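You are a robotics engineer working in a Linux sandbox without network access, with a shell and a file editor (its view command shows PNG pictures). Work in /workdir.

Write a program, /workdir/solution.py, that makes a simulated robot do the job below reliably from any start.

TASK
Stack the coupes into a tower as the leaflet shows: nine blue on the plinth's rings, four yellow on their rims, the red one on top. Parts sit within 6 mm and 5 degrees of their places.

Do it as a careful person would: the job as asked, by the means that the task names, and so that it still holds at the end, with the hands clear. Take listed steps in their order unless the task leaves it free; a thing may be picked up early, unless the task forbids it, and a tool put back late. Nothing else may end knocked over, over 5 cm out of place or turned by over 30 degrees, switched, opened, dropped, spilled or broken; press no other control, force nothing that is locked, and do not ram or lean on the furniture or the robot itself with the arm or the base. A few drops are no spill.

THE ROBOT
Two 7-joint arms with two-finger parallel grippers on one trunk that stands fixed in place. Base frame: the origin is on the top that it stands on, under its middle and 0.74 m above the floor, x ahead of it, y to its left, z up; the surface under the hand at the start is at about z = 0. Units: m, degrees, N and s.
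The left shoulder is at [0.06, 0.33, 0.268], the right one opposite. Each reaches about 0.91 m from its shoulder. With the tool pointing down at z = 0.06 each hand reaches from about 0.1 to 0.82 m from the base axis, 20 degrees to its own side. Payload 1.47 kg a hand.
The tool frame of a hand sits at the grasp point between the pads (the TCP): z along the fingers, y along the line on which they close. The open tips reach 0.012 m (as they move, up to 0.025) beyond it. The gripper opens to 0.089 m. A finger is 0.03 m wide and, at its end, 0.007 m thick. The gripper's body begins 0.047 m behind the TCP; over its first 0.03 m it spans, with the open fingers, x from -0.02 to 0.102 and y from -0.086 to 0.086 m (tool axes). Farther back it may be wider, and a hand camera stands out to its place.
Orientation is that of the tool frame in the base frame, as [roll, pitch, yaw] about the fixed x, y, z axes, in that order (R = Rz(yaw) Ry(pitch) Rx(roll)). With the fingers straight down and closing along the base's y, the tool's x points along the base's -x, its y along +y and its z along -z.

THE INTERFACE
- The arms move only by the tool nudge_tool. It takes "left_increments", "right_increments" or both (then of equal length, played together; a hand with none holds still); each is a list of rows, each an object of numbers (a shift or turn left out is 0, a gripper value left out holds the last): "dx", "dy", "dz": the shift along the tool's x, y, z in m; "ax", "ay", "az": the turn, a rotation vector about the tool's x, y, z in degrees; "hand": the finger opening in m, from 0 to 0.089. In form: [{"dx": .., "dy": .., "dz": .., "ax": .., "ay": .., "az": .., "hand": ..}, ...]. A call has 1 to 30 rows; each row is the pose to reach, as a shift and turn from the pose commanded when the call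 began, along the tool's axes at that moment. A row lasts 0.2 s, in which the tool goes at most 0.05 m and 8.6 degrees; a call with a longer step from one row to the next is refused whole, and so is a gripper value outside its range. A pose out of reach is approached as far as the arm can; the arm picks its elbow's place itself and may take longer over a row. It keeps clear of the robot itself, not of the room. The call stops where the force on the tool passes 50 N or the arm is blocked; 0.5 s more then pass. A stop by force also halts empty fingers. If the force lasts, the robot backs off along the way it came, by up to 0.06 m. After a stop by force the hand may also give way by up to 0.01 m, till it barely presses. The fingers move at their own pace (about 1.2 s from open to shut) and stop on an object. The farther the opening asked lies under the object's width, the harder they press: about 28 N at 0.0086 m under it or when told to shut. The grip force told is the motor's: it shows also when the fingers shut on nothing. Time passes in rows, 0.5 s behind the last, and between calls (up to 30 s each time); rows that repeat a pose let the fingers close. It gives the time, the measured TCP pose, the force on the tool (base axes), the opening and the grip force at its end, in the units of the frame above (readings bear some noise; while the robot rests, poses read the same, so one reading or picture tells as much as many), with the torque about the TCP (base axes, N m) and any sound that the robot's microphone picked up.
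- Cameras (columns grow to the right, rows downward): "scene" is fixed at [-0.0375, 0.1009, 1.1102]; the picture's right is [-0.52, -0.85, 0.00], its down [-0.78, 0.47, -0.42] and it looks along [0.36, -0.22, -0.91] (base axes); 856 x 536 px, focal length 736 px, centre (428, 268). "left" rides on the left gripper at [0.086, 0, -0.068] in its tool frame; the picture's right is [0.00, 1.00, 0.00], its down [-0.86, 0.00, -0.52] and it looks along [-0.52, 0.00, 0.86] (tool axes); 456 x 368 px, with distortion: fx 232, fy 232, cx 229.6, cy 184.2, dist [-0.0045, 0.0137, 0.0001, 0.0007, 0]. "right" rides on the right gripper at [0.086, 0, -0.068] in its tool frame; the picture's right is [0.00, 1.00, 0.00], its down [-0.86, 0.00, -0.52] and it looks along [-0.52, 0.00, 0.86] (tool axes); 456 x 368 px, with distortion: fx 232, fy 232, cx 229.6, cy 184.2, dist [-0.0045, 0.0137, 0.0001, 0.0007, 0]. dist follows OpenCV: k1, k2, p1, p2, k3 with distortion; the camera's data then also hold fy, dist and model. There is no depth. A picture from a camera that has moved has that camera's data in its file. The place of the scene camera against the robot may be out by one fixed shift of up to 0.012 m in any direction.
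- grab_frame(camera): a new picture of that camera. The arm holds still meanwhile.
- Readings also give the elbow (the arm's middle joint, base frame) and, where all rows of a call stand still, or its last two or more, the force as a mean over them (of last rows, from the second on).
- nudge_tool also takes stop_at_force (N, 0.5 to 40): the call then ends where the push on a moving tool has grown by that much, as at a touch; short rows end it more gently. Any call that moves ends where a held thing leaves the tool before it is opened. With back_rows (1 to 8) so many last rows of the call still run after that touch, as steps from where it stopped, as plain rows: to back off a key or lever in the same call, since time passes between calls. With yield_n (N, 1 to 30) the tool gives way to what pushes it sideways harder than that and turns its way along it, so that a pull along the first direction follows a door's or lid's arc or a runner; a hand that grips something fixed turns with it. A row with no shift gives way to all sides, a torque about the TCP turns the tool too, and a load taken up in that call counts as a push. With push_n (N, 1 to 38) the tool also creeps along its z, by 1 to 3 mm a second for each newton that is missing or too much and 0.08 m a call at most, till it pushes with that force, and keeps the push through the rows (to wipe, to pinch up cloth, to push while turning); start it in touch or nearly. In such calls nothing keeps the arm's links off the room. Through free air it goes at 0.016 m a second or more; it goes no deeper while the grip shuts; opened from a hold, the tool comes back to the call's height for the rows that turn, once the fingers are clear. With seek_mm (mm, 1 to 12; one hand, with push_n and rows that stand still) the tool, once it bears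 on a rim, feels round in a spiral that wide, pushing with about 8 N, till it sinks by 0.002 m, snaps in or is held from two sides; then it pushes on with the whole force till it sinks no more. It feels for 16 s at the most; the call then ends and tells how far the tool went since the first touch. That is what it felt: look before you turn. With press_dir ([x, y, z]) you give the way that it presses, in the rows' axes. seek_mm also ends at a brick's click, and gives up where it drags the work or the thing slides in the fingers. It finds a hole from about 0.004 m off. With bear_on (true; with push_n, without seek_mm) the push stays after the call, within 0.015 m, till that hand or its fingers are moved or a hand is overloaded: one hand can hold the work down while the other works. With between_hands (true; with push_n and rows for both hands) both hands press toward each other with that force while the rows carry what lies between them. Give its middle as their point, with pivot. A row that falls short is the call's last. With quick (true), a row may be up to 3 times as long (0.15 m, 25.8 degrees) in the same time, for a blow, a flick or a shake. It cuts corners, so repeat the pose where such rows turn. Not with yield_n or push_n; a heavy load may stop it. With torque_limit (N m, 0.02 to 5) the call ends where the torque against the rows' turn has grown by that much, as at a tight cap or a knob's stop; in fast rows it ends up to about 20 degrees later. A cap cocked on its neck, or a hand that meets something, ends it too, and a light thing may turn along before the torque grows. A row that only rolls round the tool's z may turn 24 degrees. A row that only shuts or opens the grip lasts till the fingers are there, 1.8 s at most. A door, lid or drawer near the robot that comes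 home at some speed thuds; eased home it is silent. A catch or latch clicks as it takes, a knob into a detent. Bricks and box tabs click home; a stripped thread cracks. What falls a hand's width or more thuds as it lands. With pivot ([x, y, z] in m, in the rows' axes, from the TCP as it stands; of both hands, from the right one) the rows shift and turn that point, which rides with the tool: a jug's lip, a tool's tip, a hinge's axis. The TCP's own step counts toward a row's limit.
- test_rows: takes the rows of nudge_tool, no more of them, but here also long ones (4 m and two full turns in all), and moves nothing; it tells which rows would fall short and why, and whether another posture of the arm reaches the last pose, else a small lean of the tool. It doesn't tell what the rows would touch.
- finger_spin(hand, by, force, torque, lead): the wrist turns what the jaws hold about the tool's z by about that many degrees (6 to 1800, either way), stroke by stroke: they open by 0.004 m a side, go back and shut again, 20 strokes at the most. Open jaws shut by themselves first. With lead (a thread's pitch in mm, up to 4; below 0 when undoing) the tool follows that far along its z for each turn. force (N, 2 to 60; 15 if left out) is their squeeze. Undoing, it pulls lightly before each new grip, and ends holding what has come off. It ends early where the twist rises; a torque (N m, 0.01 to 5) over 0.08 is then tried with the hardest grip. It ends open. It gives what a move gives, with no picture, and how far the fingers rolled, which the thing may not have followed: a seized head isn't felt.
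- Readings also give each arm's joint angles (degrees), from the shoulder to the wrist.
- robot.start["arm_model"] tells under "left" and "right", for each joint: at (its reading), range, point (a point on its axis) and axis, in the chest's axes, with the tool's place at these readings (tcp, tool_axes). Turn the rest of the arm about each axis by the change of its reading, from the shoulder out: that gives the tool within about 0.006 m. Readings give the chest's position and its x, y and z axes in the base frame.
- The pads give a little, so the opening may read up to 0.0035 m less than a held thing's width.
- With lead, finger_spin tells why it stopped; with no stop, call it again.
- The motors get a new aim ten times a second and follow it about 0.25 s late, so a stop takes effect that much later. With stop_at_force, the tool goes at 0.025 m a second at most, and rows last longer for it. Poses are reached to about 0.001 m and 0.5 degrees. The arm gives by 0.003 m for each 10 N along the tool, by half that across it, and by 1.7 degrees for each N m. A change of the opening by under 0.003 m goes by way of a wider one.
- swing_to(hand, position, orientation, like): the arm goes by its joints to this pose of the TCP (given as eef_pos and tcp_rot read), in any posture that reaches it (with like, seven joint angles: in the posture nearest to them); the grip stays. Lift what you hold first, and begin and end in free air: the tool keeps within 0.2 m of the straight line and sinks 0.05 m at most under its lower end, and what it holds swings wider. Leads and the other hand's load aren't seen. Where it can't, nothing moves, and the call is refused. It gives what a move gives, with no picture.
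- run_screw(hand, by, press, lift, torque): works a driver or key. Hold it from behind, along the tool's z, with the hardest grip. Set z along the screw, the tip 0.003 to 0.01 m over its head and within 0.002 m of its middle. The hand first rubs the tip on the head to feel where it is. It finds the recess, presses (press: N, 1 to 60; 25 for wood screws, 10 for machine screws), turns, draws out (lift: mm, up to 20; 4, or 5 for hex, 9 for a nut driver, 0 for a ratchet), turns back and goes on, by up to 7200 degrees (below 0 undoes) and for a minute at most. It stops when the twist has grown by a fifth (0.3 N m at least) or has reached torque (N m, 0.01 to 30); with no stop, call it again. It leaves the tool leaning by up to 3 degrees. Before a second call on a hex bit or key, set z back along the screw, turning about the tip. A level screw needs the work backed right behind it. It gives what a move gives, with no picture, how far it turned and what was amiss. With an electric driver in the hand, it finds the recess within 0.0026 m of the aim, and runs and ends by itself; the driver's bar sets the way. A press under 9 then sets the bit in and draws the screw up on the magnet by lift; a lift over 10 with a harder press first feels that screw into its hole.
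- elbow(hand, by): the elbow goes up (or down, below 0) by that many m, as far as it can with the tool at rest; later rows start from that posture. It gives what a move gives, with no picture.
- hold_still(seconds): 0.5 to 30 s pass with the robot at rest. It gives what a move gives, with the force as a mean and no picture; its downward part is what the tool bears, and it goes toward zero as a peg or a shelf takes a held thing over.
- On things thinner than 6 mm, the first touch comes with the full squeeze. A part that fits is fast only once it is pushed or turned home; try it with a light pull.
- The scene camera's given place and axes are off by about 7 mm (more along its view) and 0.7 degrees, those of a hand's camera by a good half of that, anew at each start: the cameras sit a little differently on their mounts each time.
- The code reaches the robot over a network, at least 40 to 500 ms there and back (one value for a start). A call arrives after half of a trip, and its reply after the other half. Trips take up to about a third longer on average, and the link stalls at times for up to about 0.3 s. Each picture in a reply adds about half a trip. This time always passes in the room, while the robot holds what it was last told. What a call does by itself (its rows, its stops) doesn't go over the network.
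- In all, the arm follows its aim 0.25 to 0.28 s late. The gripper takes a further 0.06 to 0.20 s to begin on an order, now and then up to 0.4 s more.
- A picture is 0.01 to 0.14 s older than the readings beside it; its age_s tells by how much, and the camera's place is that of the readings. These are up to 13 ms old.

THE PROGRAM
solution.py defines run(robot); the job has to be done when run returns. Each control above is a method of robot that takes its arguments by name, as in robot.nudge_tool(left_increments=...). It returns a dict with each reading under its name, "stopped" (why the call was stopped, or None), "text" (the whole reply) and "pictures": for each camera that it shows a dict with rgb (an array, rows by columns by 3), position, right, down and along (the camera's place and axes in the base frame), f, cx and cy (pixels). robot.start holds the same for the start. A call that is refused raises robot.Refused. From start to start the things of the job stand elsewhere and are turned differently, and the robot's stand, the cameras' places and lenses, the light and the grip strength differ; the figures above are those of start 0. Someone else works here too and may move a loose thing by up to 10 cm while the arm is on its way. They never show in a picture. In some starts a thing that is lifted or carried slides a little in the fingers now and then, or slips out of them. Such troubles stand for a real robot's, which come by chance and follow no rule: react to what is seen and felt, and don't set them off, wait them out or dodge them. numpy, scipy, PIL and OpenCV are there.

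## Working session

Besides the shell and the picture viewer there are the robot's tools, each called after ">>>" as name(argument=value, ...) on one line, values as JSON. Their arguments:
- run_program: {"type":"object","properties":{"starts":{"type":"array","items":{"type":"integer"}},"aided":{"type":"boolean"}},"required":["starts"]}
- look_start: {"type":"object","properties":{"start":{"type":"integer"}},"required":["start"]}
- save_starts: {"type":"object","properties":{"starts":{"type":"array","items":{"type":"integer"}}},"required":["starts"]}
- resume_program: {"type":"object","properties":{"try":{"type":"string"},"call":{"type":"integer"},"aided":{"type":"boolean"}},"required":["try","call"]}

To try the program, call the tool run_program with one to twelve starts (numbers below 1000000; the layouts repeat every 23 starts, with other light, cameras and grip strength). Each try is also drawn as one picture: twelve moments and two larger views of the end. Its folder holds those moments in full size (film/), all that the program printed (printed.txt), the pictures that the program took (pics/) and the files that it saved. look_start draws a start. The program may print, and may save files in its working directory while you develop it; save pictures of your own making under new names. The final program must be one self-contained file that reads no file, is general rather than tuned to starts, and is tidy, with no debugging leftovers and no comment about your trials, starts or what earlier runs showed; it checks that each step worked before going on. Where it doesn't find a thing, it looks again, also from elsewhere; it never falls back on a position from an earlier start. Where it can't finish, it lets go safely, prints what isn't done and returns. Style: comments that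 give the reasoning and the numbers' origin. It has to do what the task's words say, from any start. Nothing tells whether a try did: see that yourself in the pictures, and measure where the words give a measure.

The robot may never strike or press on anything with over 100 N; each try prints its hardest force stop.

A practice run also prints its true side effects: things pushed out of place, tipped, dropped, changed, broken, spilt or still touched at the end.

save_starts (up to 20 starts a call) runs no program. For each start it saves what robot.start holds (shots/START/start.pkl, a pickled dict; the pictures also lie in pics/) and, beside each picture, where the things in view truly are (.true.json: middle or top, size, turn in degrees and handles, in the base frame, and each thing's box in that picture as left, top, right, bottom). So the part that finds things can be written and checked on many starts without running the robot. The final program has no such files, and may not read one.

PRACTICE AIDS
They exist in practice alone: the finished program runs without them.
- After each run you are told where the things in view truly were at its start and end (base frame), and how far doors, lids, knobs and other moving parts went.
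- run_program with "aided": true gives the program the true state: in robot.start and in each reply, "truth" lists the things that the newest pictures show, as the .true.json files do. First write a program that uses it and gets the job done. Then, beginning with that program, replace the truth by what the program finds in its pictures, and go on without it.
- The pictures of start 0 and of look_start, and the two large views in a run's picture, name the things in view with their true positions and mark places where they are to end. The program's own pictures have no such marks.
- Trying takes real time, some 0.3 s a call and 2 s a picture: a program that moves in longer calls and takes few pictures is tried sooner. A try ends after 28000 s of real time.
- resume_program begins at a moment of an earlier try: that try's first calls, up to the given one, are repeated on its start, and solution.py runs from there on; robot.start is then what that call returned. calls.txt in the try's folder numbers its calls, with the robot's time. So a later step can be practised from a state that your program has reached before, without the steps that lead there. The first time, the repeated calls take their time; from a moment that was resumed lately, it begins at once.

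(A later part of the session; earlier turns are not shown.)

```bash
cd /workdir/dev; cat p2_arm.py
```

```text
# ---------------------------------------------------------------- the hand's shape
# A tool pose is [x, y, z, roll, pitch, yaw] as the robot reads it, with roll near 180 and the
# yaw (the heading of the camera's side) not wrapped. A pitch above 0 lowers the camera.

WIDE, AJAR, SHUT = 0.080, 0.066, 0.040   # to come over a bowl, to let go, to grip with full force


def axes_of(pose):
    return Rotation.from_euler("xyz", pose[3:], degrees=True)


def shifted(pose, by):
    return pose + np.pad(by, (0, 6 - len(by)))


def raised(pose, by):
    return shifted(pose, (0, 0, by))


def backed(pose, z):
    """The pose drawn back along its fingers to the height z."""
    fingers = axes_of(pose).apply([0, 0, 1.0])
    return shifted(pose, fingers * (z - pose[2]) / fingers[2])


def hand_boxes(gap):
    """[box, (low, high), xyz] in tool axes: fingers, their links, housing, camera and wrist."""
    # The tips swing on an arc: 0.012 beyond the TCP when open, 0.025 when shut.
    pad, tip = gap / 2, 0.012 + 0.013 * np.sqrt(max(1 - (gap / 0.089) ** 2, 0))
    return np.array([
        [(-0.015, pad, tip - 0.042), (0.015, pad + 0.012, tip)],
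        [(-0.015, -pad - 0.012, tip - 0.042), (0.015, -pad, tip)],
        [(-0.020, pad, -0.09), (0.020, pad + 0.042, tip - 0.042)],
        [(-0.020, -pad - 0.042, -0.09), (0.020, -pad, tip - 0.042)],
        [(-0.020, -0.040, -0.09), (0.020, 0.040, -0.047)],
        [(-0.040, -0.065, -0.15), (0.040, 0.065, -0.077)],
        [(0.040, -0.022, -0.15), (0.104, 0.022, -0.047)],
        [(-0.055, -0.055, -0.32), (0.055, 0.055, -0.15)]])


def hand_corners(pose, gap):
    """[box, corner, xyz] in the base frame."""
    picks = np.indices((2, 2, 2)).reshape(3, -1).T
    return pose[:3] + hand_boxes(gap)[:, picks, np.arange(3)] @ axes_of(pose).as_matrix().T


def clearance(pose, gap, points):
    """The least distance between the hand and these points, up to 0.05."""
    local = (points - pose[:3]) @ axes_of(pose).as_matrix()
    local = local[(np.abs(local[:, :2]) < 0.16).all(1) & (local[:, 2] < 0.08)][:, None]
    boxes = hand_boxes(gap)
    outside = np.maximum(np.maximum(boxes[:, 0] - local, local - boxes[:, 1]), 0)
    return np.sqrt((outside ** 2).sum(-1).min(initial=0.05 ** 2))


# ---------------------------------------------------------------- paths

def rows_along(poses, step):
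    """Each pose's distance along a path, in rows of this step or 8.3 degrees (8.6 may be)."""
    change = np.diff(poses, axis=0)
    rows = np.maximum(np.linalg.norm(change[:, :3], axis=1) / step, np.abs(change[:, 3:]).sum(1) / 8.3)
    return np.append(0, np.cumsum(rows + 1e-6))


def eased(poses, step):
    """Row poses along a path, with gentler first and last rows so that the arm settles."""
    along = rows_along(poses, step)
    speeds = np.ones(int(np.ceil(along[-1] + 1.6)))
    speeds[0] *= 0.5
    speeds[-2:] *= (0.65, 0.25)
    marks = np.cumsum(speeds) / speeds.sum() * along[-1]
    return np.stack([np.interp(marks, along, column) for column in poses.T], 1)


def rows_of(start, legs, step=0.04):
    """The row poses of each leg, which is a pose or a run of poses."""
    runs = []
    for leg in legs:
        runs.append(eased(np.vstack([start, leg]), step))
        start = runs[-1][-1]
    return runs


def thinned(poses, count):
    """At most count of the poses: those that lie nearest the line of their neighbours go."""
    while len(poses) > count:
        scaled = poses * (1, 1, 1, 0.002, 0.002, 0.002)
        chord, spoke = scaled[2:] - scaled[:-2], scaled[1:-1] - scaled[:-2]
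        length = np.linalg.norm(chord, axis=1, keepdims=True) + 1e-9
        along = np.clip((spoke * chord).sum(1, keepdims=True) / length ** 2, 0, 1)
        # Long chords count as bent, since a turn between two rows must stay far under 180.
        bend = np.linalg.norm(spoke - along * chord, axis=1) + 0.2 * length[:, 0] ** 2
        poses = np.delete(poses, bend.argmin() + 1, 0)
    return poses


def route(start, goal, keep_off):
    """A smooth way over the table that shuns (points, radius, weight) zones where it can."""
    cell = 0.015
    grid = table_grid(cell)
    cost = np.ones(grid.shape[:2])
    for points, radius, weight in keep_off:
        if len(points):
            cost += weight * np.maximum(1 - KDTree(np.asarray(points)[:, :2]).query(grid)[0] / radius, 0)
    node = np.arange(cost.size).reshape(cost.shape)
    here = node[2:-2, 2:-2].ravel()
    hops = [(i, j) for i in range(-2, 3) for j in range(-2, 3) if np.gcd(i, j) == 1]
    there = np.concatenate([here + i * cost.shape[1] + j for i, j in hops])
    lengths = np.repeat([np.hypot(*hop) for hop in hops], len(here))
    here = np.tile(here, len(hops))
    graph = coo_matrix((lengths * (cost.flat[here] + cost.flat[there]), (here, there)), (cost.size,) * 2)
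    first, last = (np.linalg.norm(grid[2:-2, 2:-2] - end[:2], axis=-1).argmin() for end in (start, goal))
    first, last = node[2:-2, 2:-2].flat[first], node[2:-2, 2:-2].flat[last]
    before = dijkstra(graph.tocsr(), indices=first, return_predecessors=True)[1]
    nodes = [last]
    while nodes[-1] != first:
        nodes.append(before[nodes[-1]])
    way = np.vstack([start[:2], grid.reshape(-1, 2)[nodes[-2:0:-1]], goal[:2]])
    for _ in range(4):
        way[1:-1] = (way[:-2] + 2 * way[1:-1] + way[2:]) / 4
    return way


# ---------------------------------------------------------------- an arm

class Trouble(Exception):
    """A step did not work as meant, and the scene must be looked at again."""


class Arm:
    """One arm: its model, its commanded pose, its latest readings and its moves."""

    def __init__(self, robot, side):
        self.robot, self.side, self.reading = robot, side, robot.start
        self.model = {name: np.array(values) for name, values in robot.start["arm_model"][side].items()}
        self.joints = np.vstack([self.model["point"], self.model["tcp"]]) + robot.start["chest position"]
        self.base = self.joints[0, :2]
        self.outward = np.sign(self.base[1])
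        # The last joint reads about the tool's yaw less the arm's own heading (the right
        # arm is mirrored), which tells on what side of its end stop the wrist is.
        self.pose = self.pose_at(self.read("eef_pos"), self.outward * self.angles[6])
        self.pose = self.measured()

    def read(self, name):
        return self.reading[f"{self.side}_{name}"]

    @property
    def angles(self):
        return np.array(self.read("joint angles"))

    def measured(self):
        pose = np.concatenate([self.read("eef_pos"), self.read("tcp_rot")])
        pose[3:] = self.pose[3:] + wrap(pose[3:] - self.pose[3:])
        return pose

    def reach(self, place):
        return np.linalg.norm(np.asarray(place)[..., :2] - self.base, axis=-1)

    def pose_at(self, place, twist=0.0, pitch=0.0):
        """The tool pointing down at a place. With no twist the camera is on the far side."""
        return np.array([*place, 180.0, pitch, heading(np.subtract(place[:2], self.base)) + twist])

    def twist(self, pose):
        return pose[5] - heading(pose[:2] - self.base)

    # ------------------------------------------------------------ the model

    def skeleton(self, angles):
        """The joints' points (the TCP last) and axes, and the tool's axes, at these angles."""
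        turn, points, axes = np.eye(3), [self.joints[0]], []
        for axis, change, link in zip(self.model["axis"], np.radians(angles - self.model["at"]),
                                      np.diff(self.joints, axis=0)):
            axes.append(turn @ axis)
            turn = turn @ cv2.Rodrigues(change * axis)[0]
            points.append(points[-1] + turn @ link)
        return np.array(points), np.array(axes), turn @ self.model["tool_axes"].T

    def solve(self, pose, angles, free=np.ones(7)):
        """The joint angles for a pose, or None. The least change of the angles, which this
        finds, is also the robot's choice: the elbows agree to about 5 mm."""
        goal = axes_of(pose).as_matrix()
        for _ in range(15):
            points, axes, tool = self.skeleton(angles)
            error = np.append(pose[:3] - points[-1], 0.3 * cv2.Rodrigues(goal @ tool.T)[0])
            if np.abs(error).max() < 0.001:
                return angles
            jacobian = np.hstack([np.cross(axes, points[-1] - points[:-1]), 0.3 * axes]).T * free
            step = np.degrees(jacobian.T @ np.linalg.solve(jacobian @ jacobian.T + 1e-5 * np.eye(6), error))
            angles = angles + step / max(np.abs(step).max() / 25, 1)
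        return None

    def posture(self, pose, swivel=0.0):
        """The angles for a pose with the elbow on top and the third joint at swivel, or None."""
        first = -self.outward * heading(pose[:2] - self.base) - swivel
        return self.solve(pose, np.array([first, -10, swivel, 140, 0, 60, self.outward * self.twist(pose)]),
                          free=np.arange(7) != 2)

    def slack(self, angles):
        """How far the joints are from their nearest end stop."""
        return np.abs(self.model["range"] - angles[:, None]).min() * (
            1 if (np.clip(angles, *self.model["range"].T) == angles).all() else -1)

    def bulk(self, angles):
        """Balls (middles, radii) that hold the upper arm, the elbow, the forearm and the wrist."""
        points, axes, _ = self.skeleton(angles)
        # The forearm's own axis passes 0.08 m beside the elbow joint.
        bend = points[4] + axes[4] * ((points[3] - points[4]) @ axes[4])
        return np.array([points[2], points[3], bend, points[4], points[6]]), np.array([0.06, 0.09, 0.06, 0.09, 0.06])

    # ------------------------------------------------------------ moves

    def rows(self, poses):
        back = axes_of(self.pose).inv()
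        return [dict(zip(("dx", "dy", "dz", "ax", "ay", "az"),
                         back.apply(pose[:3] - self.pose[:3]).tolist()
                         + (back * axes_of(pose)).as_rotvec(degrees=True).tolist())) for pose in poses]

    def can_follow(self, poses):
        """Ask the robot whether the arm gets through these poses, clear of the robot itself."""
        rows = self.rows(thinned(np.vstack([self.pose, poses]), 31)[1:])
        try:
            reply = self.robot.test_rows(**{f"{self.side}_increments": rows})
        except self.robot.Refused as refusal:  #D
            dbg("refused", refusal)  #D
            return False  #D
        except self.robot.Refused:
            return False
        if "every row is in reach" not in reply["text"]: dbg("   test_rows:", reply["text"][:200])  #D
        return "every row is in reach" in reply["text"]

    def settle(self, reading, pose):
        """Take in the reply to a move to this pose; returns why the arm isn't there, or None."""
        self.reading, self.pose = reading, np.array(pose)
        error = self.measured() - self.pose
        short = np.abs(error[:3]).max() > 0.006 or np.abs(error[3:]).max() > 2
        stopped = reading["stopped"] or ("it fell short" if short else None)
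        # Rows count from the commanded pose, which only the noisy readings tell: trust them
        # fully after a stop, otherwise just enough to keep from drifting.
        self.pose += error * (1.0 if stopped else 0.2)
        return stopped

    def send(self, poses, gap=None, **options):
        """Run one call through these poses; returns why it stopped early, or None."""
        rows = self.rows(poses)
        if gap is not None:
            rows[0]["hand"] = gap
        return self.settle(self.robot.nudge_tool(**{f"{self.side}_increments": rows}, **options), poses[-1])

    def move(self, *legs, step=0.04, gap=None):
        """Go along each leg, easing to rest between legs."""
        calls = [[]]
        for poses in rows_of(self.pose, legs, step):
            if len(calls[-1]) + len(poses) > 30 >= len(poses):
                calls.append([])
            for pose in poses:
                if len(calls[-1]) == 30:
                    calls.append([])
                calls[-1].append(pose)
        for poses in calls:
            stopped = self.send(poses, gap)
            gap = None
            if stopped:
                raise Trouble(f"the {self.side} arm stopped: {stopped}")

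    def feel_to(self, pose, force, fine=0.0):
        """Go straight to a pose unless something is touched; the last `fine` m go at 5 mm/s."""
        length = np.linalg.norm(pose[:3] - self.pose[:3])
        fine = min(fine, length)
        marks = np.append(np.linspace(0, length - fine, int((length - fine) / 0.0045) + 2)[1:],
                          np.linspace(length - fine, length, int(fine / 0.001) + 1)[1:])
        poses = [self.pose + (pose - self.pose) * mark / max(length, 1e-9) for mark in marks]
        return any(self.send(poses[i:i + 30], stop_at_force=force) for i in range(0, len(poses), 30))

    def set_gap(self, gap):
        self.send([self.pose], gap)
        return self.read("finger_gap")

    def swivel_to(self, angles):
        """Change the arm's posture and leave the tool where it is."""
        try:
            self.settle(self.robot.swing_to(hand=self.side, position=self.pose[:3].tolist(),
                                            orientation=wrap(self.pose[3:]).tolist(), like=angles.tolist()), self.pose)
        except self.robot.Refused:
            pass
```

```bash
cd /workdir/dev; cat p3_job.py
```

```text
# ---------------------------------------------------------------- the job

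COUNTS = {"blue": 9, "yellow": 4, "red": 1}
GRIP_HEIGHT = HEIGHT - 0.006   # of the TCP over the sole: the pads cover the bowl's straight wall
OVER = 0.025                   # room under a travelling hand or foot; a coupe may slide down a little
MAX_TWIST = 140                # the wrist ends at 175 degrees, and near that the elbow swings wide
CRAMPED = 0.215                # nearer to its own base than this, an arm can't point straight down
WALLS = 0.61                   # the room's walls stand at least this far to each side of the plinth
POLE = np.array([-0.03, 0.0])  # the robot's camera pole


class Slot:
    """A place in the tower, by its level and its cell in pitches from the plinth's middle."""

    def __init__(self, colour, level, cell):
        self.colour, self.level, self.cell = colour, level, np.array(cell, float)
        self.coupe = None

    def __str__(self):
        return f"{self.colour} at {self.cell.tolist()}"


Move = namedtuple("Move", "arm coupe pick put sole slot")


def grip_pose(arm, sole, twist, pitch=0.0):
    """The tool round a standing coupe.

    Upright, the pads sit 5 mm toward the camera, away from the neighbours in the tower.
    Leaning, they stay 8 mm further back, which keeps the lowered camera higher.
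    """
    pose = arm.pose_at(sole + (0, 0, GRIP_HEIGHT), twist, pitch)
    return shifted(pose, axes_of(pose).apply((0, 0, -0.008) if pitch else (0.005, 0, 0)))


def carried(coupe, start, goal):
    """Where a coupe in the hand gets to when the tool goes from one pose to another."""
    turn = axes_of(goal) * axes_of(start).inv()
    return Coupe(coupe.colour, goal[:3] + turn.apply(coupe.sole - start[:3]), turn * coupe.axes)


def upright_at(pose, coupe, sole):
    """The tool pose that stands the coupe, held as it is at `pose`, upright on `sole`."""
    turn = Rotation.align_vectors([0, 0, 1.0], coupe.axis)[0]
    angles = (turn * axes_of(pose)).as_euler("xyz", degrees=True)
    return np.concatenate([sole + turn.apply(pose[:3] - coupe.sole), pose[3:] + wrap(angles - pose[3:])])


class Job:
    def __init__(self, robot):
        self.robot = robot
        self.arms = [Arm(robot, "left"), Arm(robot, "right")]
        pictures = robot.start["pictures"]
        self.white = {camera: white_of(picture["rgb"]) for camera, picture in pictures.items()}
        self.mounts = {camera: np.zeros(6) for camera in pictures}
        self.views = [self.view(arm, pictures) for arm in (None, *self.arms)]
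        self.leaflet = search_leaflet(self.views)[1]
        self.middle = self.leaflet[1]
        self.plinth = self.front = None
        self.parked = set()
        self.slots = ([Slot("blue", 0, cell) for cell in RINGS]
                      + [Slot("yellow", 1, cell / 2) for cell in RINGS if cell.all()] + [Slot("red", 2, (0, 0))])
        self.loose = []

    def other(self, arm):
        return self.arms[arm is self.arms[0]]

    def placed(self):
        return [slot.coupe for slot in self.slots if slot.coupe]

    def coupes(self, but=None):
        return [coupe for coupe in self.loose + self.placed() if coupe is not but]

    def sole_of(self, slot):
        return at_height(on_plinth(self.plinth, slot.cell), PLINTH_TOP + slot.level * HEIGHT)

    # ------------------------------------------------------------ looking

    def view(self, arm, pictures):
        camera = arm.side if arm else "scene"
        view = View(camera, pictures[camera], self.white[camera], self.mounts[camera])
        if arm:
            view = view.without(hand_corners(arm.pose, arm.read("finger_gap"))[:2])
            # The finger links and the housing fill the picture's lower edge.
            view.clear[int(0.82 * len(view.clear)):] = 0
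        return view

    def look(self, arm=None):
        """A new view from this arm's hand, or from the scene camera."""
        return self.view(arm, self.robot.grab_frame(camera=arm.side if arm else "scene")["pictures"])

    def apart(self, view, coupe):
        """The view less the places where known coupes of the same colour would blur an outline."""
        return view.without([part for other in self.coupes(but=coupe) if other.colour == coupe.colour
                             and np.linalg.norm(other.sole - coupe.sole) > 0.03 for part in other.parts()])

    def note_coupes(self, view):
        """Bring the list of coupes that stand on the table up to date with a view."""
        for coupe in list(self.loose):
            coloured, visible = coverage(view, coupe)
            if view.camera != "scene" and visible > 0.9 and coloured < 0.3:
                dbg("  gone", coupe.colour, coupe.sole.round(3))  #D
                self.loose.remove(coupe)
        for coupe, share in standing_coupes(view):
            on_slate = np.abs(turned(coupe.sole[:2] - self.plinth[:2], -self.plinth[2])).max() < PLINTH_HALF
            behind = turned(coupe.sole[:2] - self.leaflet[:2], -self.leaflet[2])
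            if share < 0.55 or on_slate or (behind[0] > -0.02 and abs(behind[1]) < 0.22):
                continue
            known = [other for other in self.loose if np.linalg.norm(other.sole - coupe.sole) < 0.045]
            if known and view.camera == "scene":
                continue
            if not known: dbg("  new", coupe.colour, coupe.sole.round(3), view.camera, round(share, 2))  #D
            self.loose = [other for other in self.loose if other not in known] + [coupe]

    def missing(self):
        seen = [coupe.colour for coupe in self.coupes()]
        return [colour for colour, count in COUNTS.items() if seen.count(colour) < count]

    def find_plinth(self):
        """The plinth's rough place, from the views at hand or else from over the table."""
        score, plinth = max((search_plinth(view) for view in self.views), key=lambda hit: hit[0])
        for arm, x in ((arm, x) for x in (0.40, 0.30, 0.48) for arm in self.arms):
            # With all nine rings in view the contrast is 0.25 or more, with six under 0.15.
            if score <= 0.2 and self.go(arm, arm.pose_at((x, self.middle + 0.08 * arm.outward, 0.34))):
                score, plinth = search_plinth(self.look(arm))
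        if score <= 0.2:
            raise Trouble("the plinth was not found")
        return plinth

    def survey(self):
        """Find the plinth, calibrate the cameras on its rings, then find leaflet and coupes."""
        for arm in self.arms:
            arm.move(raised(arm.pose, max(0.34 - arm.pose[2], 0)))
        self.plinth = self.find_plinth()
        self.middle = self.plinth[1]
        sightings = []
        for arm in self.arms:
            for twist, aside in ((-100, 0.07), (0, -0.04), (100, 0.07))[::1 if arm.twist(arm.pose) < 0 else -1]:
                away = unit(heading(self.plinth[:2] - arm.base))
                aside = max(aside, 0.29 - arm.reach(self.plinth))
                if not any(self.go(arm, arm.pose_at(at_height(self.plinth[:2] + aside * away, 0.22), twist * share))
                           for share in (1.0, 0.7, 0.4)):
                    continue
                self.views.append(self.look(arm))
                contrast, rough = search_plinth(self.views[-1])
                rough, agreeing = follow_plinth(self.views[-1], rough if contrast > 0.2 else self.plinth)
                dbg("cal", arm.side, round(arm.twist(arm.pose)), round(contrast, 2), agreeing, rough.round(4))  #D
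                if agreeing > 60:
                    sightings.append((self.views[-1], rough))
                    self.plinth = rough
        contrast, rough = search_plinth(self.views[0])
        if contrast > 0.2:
            sightings.append((self.views[0], follow_plinth(self.views[0], rough)[0]))
        self.plinth, mounts, error = calibrate(sightings)
        self.mounts.update(mounts)
        for view in self.views:
            view.remount(self.mounts[view.camera])
        self.leaflet = search_leaflet(self.views)[1]
        for view in self.views:
            self.note_coupes(view)
        dbg(f"plinth at {self.plinth.round(4)}, rings fit to {error:.2f} mm; leaflet at {self.leaflet.round(3)}", {k: (v * 1000).round(1) for k, v in mounts.items()})  #D

    def search(self, near=None):
        """Look from the scene camera and then all round each arm till no coupe is missing."""
        if self.missing():
            self.note_coupes(self.look())
        places = [(arm, (x, self.middle + aside * arm.outward), twist) for arm in self.arms
                  for x, aside, twist in ((0.38, 0.42, 0), (0.45, 0.28, -130 * arm.outward), (0.30, 0.08, 0),
                                          (0.48, 0.05, 0), (0.24, 0.48, 0), (0.54, 0.40, 0), (0.2, 0.0, 90 * arm.outward))]
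        places.sort(key=lambda place: place[0] in self.parked)
        if near is not None:
            places.sort(key=lambda place: np.linalg.norm(place[1] - near[:2]))
        for arm, place, twist in places:
            if self.missing() and self.go(arm, arm.pose_at((*place, 0.34), twist)):
                self.note_coupes(self.look(arm))

    # ------------------------------------------------------------ getting about

    def obstacles(self, but=None):
        return np.concatenate([coupe.shell() for coupe in self.coupes(but)]
                              + [leaflet_sheet(self.leaflet, 0.012, margin=0.01)])

    def wall_room(self, arm, angles, pose):
        """How far the arm and its hand stay from what stands round the table: a wall on the
        right, one behind the leaflet, and on the left a cabinet beside the rear half."""
        middles, radii = arm.bulk(angles)
        x, y, _ = np.vstack([middles, hand_corners(pose, WIDE).reshape(-1, 3)]).T - np.c_[[self.leaflet[0], self.middle, 0]]
        room = np.min([WALLS + y, 0.19 - x, np.maximum(WALLS - y, -0.30 - x)], 0)
        return (room - np.pad(radii, (0, len(room) - len(radii)))).min()

    def way(self, arm, start, goal, under=0.025, holding=None):
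        """Legs from one pose to another: back along the fingers, across at a safe height, down.

        `under` is how far the hand or its load reaches below the TCP.
        """
        z = max(start[2], goal[2], PLINTH_TOP + HEIGHT + OVER + under)
        first, last = backed(start, z), backed(goal, z)
        other, sheet = self.other(arm), leaflet_sheet(self.leaflet, 0.04)
        soles = [coupe.sole for coupe in self.coupes(but=holding)]
        # An arm can't fold close to its base, and the hand sweeps 0.11 round its TCP.
        zones = [([arm.base], 0.30, 60), ([POLE, other.base], 0.24, 60), ([other.pose], 0.33, 60),
                 (sheet[sheet[:, 2] > z - under - OVER], 0.08, 200), (sheet[sheet[:, 2] > z], 0.14, 200),
                 ([sole for sole in soles if sole[2] + HEIGHT + 0.01 > z - under], 0.15, 200)]
        if holding:
            # Should it slip, it had better not land on another coupe.
            zones += [(soles, 0.09, 4), ([sole for sole in soles if sole[2] > 0.005], 0.11, 10)]
        places = route(first, last, zones)
        share = np.append(0, np.cumsum(np.linalg.norm(np.diff(places, axis=0), axis=1) + 1e-9))
        share /= share[-1]
        across = first + share[:, None] * (last - first)
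        across[:, :2] = places
        # The wrist's own twist changes evenly, so it never passes its end stop.
        across[:, 5] = heading((places - arm.base).T) + arm.twist(first) + share * (arm.twist(last) - arm.twist(first))
        return [first] * int(z - start[2] > 0.002) + [across] + [goal] * int(z - goal[2] > 0.002)

    def passable(self, arm, empty, loaded=(), coupe=None):
        """Whether the arm gets along these legs, the loaded ones with the coupe in its hand."""
        runs = rows_of(arm.pose, [*empty, *loaded])
        poses, gripped = np.vstack(runs), sum(map(len, runs[:len(empty)]))
        angles, points = arm.angles, self.obstacles(but=coupe)
        # A way out of a tight spot may be as tight as the spot.
        slack, room = min(arm.slack(angles) - 1, 3), min(self.wall_room(arm, angles, arm.pose) - 0.01, 0)
        for index, pose in enumerate(poses):
            angles = arm.solve(pose, angles)
            if angles is None or arm.slack(angles) < slack: dbg("   joints", index, len(poses), angles if angles is None else angles.round())  #D
            elif self.wall_room(arm, angles, pose) < room: dbg("   wall", index, len(poses), angles.round(), pose.round(2))  #D
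            if angles is None or arm.slack(angles) < slack or self.wall_room(arm, angles, pose) < room:
                return False
            near = clearance(pose, WIDE if index < gripped else AJAR, points)
            if index >= gripped:
                near = min(near, carried(coupe, poses[gripped - 1] if gripped else arm.pose, pose).clearance(points))
            if near < 0.001:
                dbg("   near", index, gripped, len(poses), pose.round(3))  #D
                return False
        return arm.can_follow(poses)

    def straighten(self, arm):
        """Undo the elbow's drift: rows leave it a little further out each time round."""
        upright = arm.posture(arm.pose)
        if (upright is not None and abs(arm.angles[2]) > 20 and arm.slack(upright) > 3
                and self.wall_room(arm, upright, arm.pose) > min(self.wall_room(arm, arm.angles, arm.pose) - 0.005, 0.02)
                and clearance(arm.pose, WIDE, self.obstacles()) > 0.04):
            arm.swivel_to(upright)

    def travel(self, arm, pose, gap=None):
        """Take the empty hand to a pose, if it can get there."""
        legs = self.way(arm, arm.pose, pose)
        if not self.passable(arm, legs):
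            return False
        self.parked.discard(arm)
        arm.move(*legs, step=0.048, gap=gap)
        return True

    def park(self, arm):
        """Take an arm out of the other's way."""
        for aside, x in ((aside, x) for aside in (0.44, 0.38, 0.32) for x in (0.40, 0.47, 0.32)):
            pose = arm.pose_at((x, self.middle + aside * arm.outward, 0.32))
            if arm not in self.parked and self.travel(arm, pose):
                self.straighten(arm)
                self.parked.add(arm)
        if arm not in self.parked: dbg("COULD NOT PARK", arm.side)  #D

    def go(self, arm, pose):
        """Take the empty hand to a pose with the other arm out of the way, if it can get there."""
        if arm.posture(pose) is None:
            return False
        self.park(self.other(arm))
        self.straighten(arm)
        return self.travel(arm, pose)

    # ------------------------------------------------------------ choosing

    def strain(self, arm, pose):
        """A cost for holding a pose: 0 if that is easy, infinite if the arm can't."""
        angles = arm.posture(pose)
        if angles is None or arm.slack(angles) < 3 or self.other(arm).reach(pose) < 0.14:
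            return np.inf
        return (max(15 - arm.slack(angles), 0) / 15 + 20 * max(0.05 - self.wall_room(arm, angles, pose), 0)
                + 20 * max(0.21 - self.other(arm).reach(pose), 0))
< truncated lines 282-303 >
...m.twist(pose) - twist) / 30, pose)
                for cost, pose in self.grips(arm, sole, AJAR, twist + np.array([0, -20, 20, -40, 40]), 0, points)]

    def choose_front(self):
        """Bowls stand 6 mm apart, too close for a finger. So each level grows from one corner
        along a diagonal, with the fingers across it and the camera ahead, where it sees the
        foot on bare slate. Take the diagonal that suits the arms best."""
        def strain(front):
            self.front = front
            costs = [[min([cost for cost, _ in self.puts(arm, slot, self.obstacles())], default=9) for arm in self.arms]
                     for slot in self.slots]
            return np.min(costs, 1).sum() + 0.1 * np.sum(costs) + abs(wrap(self.plinth[2] + heading(front))) / 45

        self.front = min((cell for cell in RINGS if cell.all()), key=strain)
        dbg("front", self.front, wrap(self.plinth[2] + heading(self.front)))  #D

    def next_slots(self):
        """The open slots of the lowest open level that have no open slot behind them."""
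        gaps = [slot for slot in self.slots if not slot.coupe]
        gaps = [slot for slot in gaps if slot.level == gaps[0].level]
        return [slot for slot in gaps
                if not any(other is not slot and ((slot.cell - other.cell) * self.front >= 0).all() for other in gaps)]

    def entry(self, move):
        """The pose in which the coupe is measured before it goes in: up a little, and ahead."""
        ahead = 0.02 * unit(self.plinth[2] + heading(self.front)) * bool(move.slot)
        return shifted(move.put, (*ahead, OVER))

    def pairings(self, arm, coupe, picks, puts):
        """A few unlike combinations of (cost, pose) picks and (cost, pose, sole, slot) puts."""
        options = [(pick_cost + put_cost + (abs(arm.twist(pick) - arm.twist(put)) + abs(arm.twist(pick) - arm.twist(arm.pose))) / 300,
                    Move(arm, coupe, pick, put, sole, slot)) for pick_cost, pick in picks for put_cost, put, sole, slot in puts]
        tried = []
        for _, move in sorted(options, key=lambda option: option[0]):
            if len(tried) < 5 and all(abs(move.pick[5] - other.pick[5]) > 25 or np.linalg.norm(move.sole - other.sole) > 0.05
                                      or abs(move.put[5] - other.put[5]) > 30 for other in tried):
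                tried.append(move)
                yield move

    def into_tower(self, coupes):
        """Moves that bring one of these coupes straight into the tower, best first."""
        slots, pairs = self.next_slots(), []
        for arm in self.arms:
            for coupe in coupes:
                if coupe.colour == slots[0].colour and CRAMPED - 0.01 < arm.reach(coupe.sole) < 0.72:
                    # An arm close to the plinth can fill only some slots, so it goes first.
                    pairs.append((np.linalg.norm(coupe.sole[:2] - self.plinth[:2]) + 0.4 * (arm in self.parked)
                                  + 3 * max(arm.reach(coupe.sole) - self.other(arm).reach(coupe.sole), 0)
                                  - (arm.reach(self.plinth) < CRAMPED + 1.5 * PITCH), arm, coupe))
        for _, arm, coupe in sorted(pairs, key=lambda pair: pair[0]):
            points = self.obstacles(but=coupe)
            # The slots nearest the arm's base are best left to the other arm.
            puts = [(cost - arm.reach(pose), pose, self.sole_of(slot), slot)
                    for slot in slots for cost, pose in self.puts(arm, slot, points)]
            if puts:
                yield from self.pairings(arm, coupe, self.picks(arm, coupe, 0, points), puts)

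    def free_spots(self, arm, coupe, taker):
        """Soles on the bare table, nearest first, where the taker can grip a coupe from above."""
        spots = table_grid(0.03).reshape(-1, 2)
        off_plinth = np.abs(turned(spots - self.plinth[:2], -self.plinth[2])).max(1) - PLINTH_HALF
        good = ((off_plinth > 0.06) & (np.abs(spots[:, 1] - self.middle) < WALLS - 0.14)
                & (spots[:, 0] > 0.12) & (spots[:, 0] < self.leaflet[0] - 0.06)
                & (np.maximum(arm.reach(spots), taker.reach(spots)) < 0.66)
                & (np.min([each.reach(spots) for each in self.arms], 0) > CRAMPED + 0.03)
                & (np.linalg.norm(spots - coupe.sole[:2], axis=1) > 0.03))
        for other in self.coupes(but=coupe):
            good &= np.linalg.norm(spots - other.sole[:2], axis=1) > 0.085
        for lane in self.lanes(but=coupe):
            good &= np.linalg.norm(spots - lane, axis=1) > 0.08
        return sorted(at_height(spots[good], 0), key=lambda spot: np.linalg.norm(spot - coupe.sole))

    def lanes(self, but=None):
        """Where the lowered camera must go to get the coupes that stand close to a base."""
        return [coupe.sole[:2] + 0.11 * unit(heading(coupe.sole[:2] - arm.base))
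                for coupe in self.cramped() if coupe is not but for arm in self.arms if arm.reach(coupe.sole) < CRAMPED]

    def cramped(self):
        """The coupes too close to one arm's base for it, and too close or too far for the other."""
        return [coupe for coupe in self.loose for arm in self.arms if arm.reach(coupe.sole) < CRAMPED
                and (arm.reach(coupe.sole) < 0.18 or self.other(arm).reach(coupe.sole) > 0.62)]

    def aside(self, coupe, hand_over=False):
        """Moves that set a coupe down where it is easier to get."""
        points = self.obstacles(but=coupe)
        for arm in sorted(self.arms, key=lambda arm: arm.reach(coupe.sole)):
            takers = [self.other(arm), arm] if hand_over or arm.reach(self.plinth) < CRAMPED + PITCH else [arm]
            for taker in takers:
                for pitch in (0, 20, 32, 44):
                    picks, puts = self.picks(arm, coupe, pitch, points), []
                    for spot in self.free_spots(arm, coupe, taker) if picks else ():
                        if len(puts) < 12:
                            puts += [(cost + 4 * np.linalg.norm(spot - coupe.sole), pose, spot, None) for cost, pose
                                     in self.grips(arm, spot, WIDE, np.arange(-90, 91, 45), pitch, points)[:2]]
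                    yield from self.pairings(arm, coupe, picks, puts)

    def moves(self):
        """All moves that help, the most urgent first."""
        # The tower could later bar the way to the cramped coupes, so they come out first.
        for coupe in sorted(self.cramped(), key=lambda coupe: min(self.arms, key=lambda arm: arm.reach(coupe.sole)) in self.parked):
            yield from self.aside(coupe)
        in_lanes = [coupe for coupe in self.loose if coupe not in self.cramped()
                    and any(np.linalg.norm(coupe.sole[:2] - lane) < 0.08 for lane in self.lanes())]
        yield from self.into_tower(in_lanes)
        for coupe in in_lanes:
            yield from self.aside(coupe)
        yield from self.into_tower(self.loose)
        for coupe in sorted(self.loose, key=lambda coupe: -np.linalg.norm(coupe.sole[:2] - self.plinth[:2])):
            if coupe.colour == self.next_slots()[0].colour:
                yield from self.aside(coupe, hand_over=True)

    def choose(self):
        for move in self.moves():
            arm = move.arm
            self.park(self.other(arm))
            self.straighten(arm)
            loaded = self.way(arm, move.pick, self.entry(move), GRIP_HEIGHT, move.coupe) + [move.put]
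            # The hand must also be able to leave again.
            loaded += [raised(move.put, 0.045), backed(raised(move.put, 0.045), move.put[2] + 0.085)]
            if self.passable(arm, self.way(arm, arm.pose, move.pick), loaded, move.coupe):
                return move
            dbg("  no", arm.side, move.coupe.sole.round(3), round(arm.twist(move.pick)), move.pick[4], "->", move.sole.round(3), round(arm.twist(move.put)))  #D
        return None

    # ------------------------------------------------------------ handling a coupe

    def pick(self, arm, coupe, pose):
        """Grip a standing coupe after a last look at it; returns it as it is in the hand."""
        # The whole hand waits 15 mm over the rim.
        hover = pose[2] + coupe.sole[2] + HEIGHT + 0.015 - hand_corners(pose, WIDE)[..., 2].min()
        self.parked.discard(arm)
        arm.move(*self.way(arm, arm.pose, backed(pose, hover)), step=0.048, gap=WIDE)
        view = self.look(arm)
        seen, share = fit_coupe([self.apart(view, coupe)], coupe, STANDING, reaches=(0.014, 0.008, 0.004, 0.002))
        self.loose.remove(coupe)
        self.note_coupes(view)
        if share < 0.5:
            raise Trouble(f"no {coupe.colour} coupe stands at {coupe.sole.round(3)}")
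        self.loose = [other for other in self.loose if np.linalg.norm(other.sole - seen.sole) > 0.03] + [seen]
        pose = shifted(pose, seen.sole - coupe.sole)
        if clearance(pose, WIDE, self.obstacles(but=seen)) < 0.001:
            raise Trouble("another coupe stands in the hand's way")
        if np.linalg.norm(seen.sole - coupe.sole) > 0.003:
            arm.move(backed(pose, hover))
        if arm.feel_to(pose, force=4):
            dbg("  stop", arm.reading["stopped"], arm.pose.round(4), pose.round(4))  #D
            arm.move(backed(arm.pose, hover))
            raise Trouble("the fingers met something on their way down")
        gap = arm.set_gap(SHUT)
        dbg("pick", arm.side, coupe.colour, seen.sole.round(4), "moved", ((seen.sole - coupe.sole) * 1000).round(1), round(share, 2), "gap", gap, arm.read("grip_force"), "twist", round(arm.twist(pose)), "pitch", pose[4])  #D
        if abs(gap - 2 * BOWL_RADIUS) > 0.005:
            arm.set_gap(WIDE)
            arm.move(backed(arm.pose, hover))
            raise Trouble("the fingers did not close on a bowl")
        self.loose.remove(seen)
        return seen

    def measure_held(self, arm, view, guess, resting=False):
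        """The held coupe's pose. Between the pads it can slide and swing, but hardly go sideways."""
        along, across, down = axes_of(arm.pose).as_matrix().T
        along, down = np.cross(across, (0, 0, -1)), np.array([0, 0, -1.0])
        swing = guess.axes.apply(across, inverse=True)[:2]
        freedom = np.array([(*along * 0.005, 0, 0), (*across * 0.002, 0, 0), (*down * (0.0003 if resting else 0.005), 0, 0),
                            (0, 0, 0, *swing * 6), (0, 0, 0, -swing[1] * 0.5, swing[0] * 0.5)])
        view, fits = self.apart(view, guess), []
        for swung in (0, -2, 2, -4, 4):
            coupe, share = fit_coupe([view], guess.moved(swung * freedom[3]), freedom, reaches=(0.009, 0.005, 0.003, 0.002))
            if np.linalg.norm(coupe.along(GRIP_HEIGHT) - guess.along(GRIP_HEIGHT)) < 0.018:
                fits.append((coupe, share))
                if share > 0.7:
                    break
        return max(fits, key=lambda fit: fit[1], default=(guess, 0.0))

    def put(self, move, held):
        """Carry the held coupe to its place, set it down by touch and let go."""
        arm, sole, entry, start = move.arm, move.sole, self.entry(move), move.arm.pose
        legs = self.way(arm, start, entry, GRIP_HEIGHT, held)
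        arm.move(*legs[:-1] if legs[-1] is entry else legs)
        if legs[-1] is entry:
            view = self.look(arm)
            seen, share = self.measure_held(arm, view, carried(held, start, arm.pose))  #D
            dbg("  high", ((seen.sole - carried(held, start, arm.pose).sole) * 1000).round(1), "tilt %.1f" % seen.tilt, round(share, 2), "gap", arm.read("finger_gap"))  #D
            if arm.feel_to(entry, force=3):
                raise Trouble("the coupe met something on its way down: %s" % arm.reading["stopped"])
        view, guess = self.look(arm), carried(held, start, arm.pose)
        held, share = self.measure_held(arm, view, guess)
        plinth, agreeing = follow_plinth(view.without(held.parts()), self.plinth)
        dbg("  held", ((held.sole - guess.sole) * 1000).round(1), "tilt %.1f" % held.tilt, round(share, 2), "gap", arm.read("finger_gap"), "plinth", agreeing, ((plinth - self.plinth) * (1000, 1000, 1)).round(1))  #D
        if share < 0.4:
            held = guess
        start = arm.pose
        goal = upright_at(start, held, sole)
        arm.move(shifted(goal, (*(entry - move.put)[:2] / 5, 0.009)), step=0.012)
        for attempt in range(3):
            touched = arm.feel_to(raised(goal, 0.005), force=3) or arm.feel_to(raised(goal, -0.006), force=2, fine=0.011)
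            guess = carried(held, start, arm.pose)
            height = guess.sole[2] - sole[2]
            guess.sole[2] = sole[2]
            held, share = self.measure_held(arm, self.look(arm), guess, resting=True)
            start = arm.pose
            dbg("  down", touched, "%.1f" % (height * 1000), ((held.sole - sole) * 1000).round(1), "tilt %.1f" % held.tilt, round(share, 2), (arm.reading["stopped"] or "")[:90])  #D
            if share < 0.4 or not move.slot or (np.linalg.norm(held.sole[:2] - sole[:2]) < 0.0018 and held.tilt < 3) or attempt == 2:
                break
            goal = upright_at(start, held, sole)
            arm.move(raised(arm.pose, 0.005), raised(goal, 0.007))
        arm.set_gap(AJAR)
        arm.move(raised(arm.pose, 0.045), step=0.025)
        seen = Coupe(held.colour, sole)
        seen, share = fit_coupe([self.apart(self.look(arm), seen)], seen, STANDING)
        dbg(f"{move.slot}: off by {((seen.sole - sole) * 1000).round(1)} mm", round(share, 2), arm.side, arm.reading["t"], sole.round(4))  #D
        if move.slot:
            move.slot.coupe = seen if share > 0.4 else Coupe(held.colour, sole)
        else:
            self.loose.append(seen)
        arm.move(backed(arm.pose, arm.pose[2] + 0.04))

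    def build(self):
        self.survey()
        self.search()
        dbg("missing", self.missing(), len(self.loose))  #D
        self.choose_front()
        for _ in range(40):
            if not self.next_slots():
                break
            move = self.choose()
            if not move:
                dbg("NO PLAN", [(c.colour, c.sole.round(3)) for c in self.loose], [str(s) for s in self.next_slots()])  #D
                break
            try:
                held = self.pick(move.arm, move.coupe, move.pick)
            except Trouble as trouble:
                dbg("TROUBLE", trouble)  #D
                self.search(near=move.coupe.sole)
                continue
            try:
                self.put(move, held)
            except Trouble as trouble:
                dbg("TROUBLE", trouble, move.arm.reading["text"])  #D
                self.look(move.arm)
                self.look()
                self.robot.hold_still(seconds=3)
                self.look(move.arm)
                self.look()
                move.arm.move(raised(move.arm.pose, 0.1))
                self.look(move.arm)
                return
        for arm in self.arms:
            self.park(arm)


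def run(robot):
    Job(robot).build()
```

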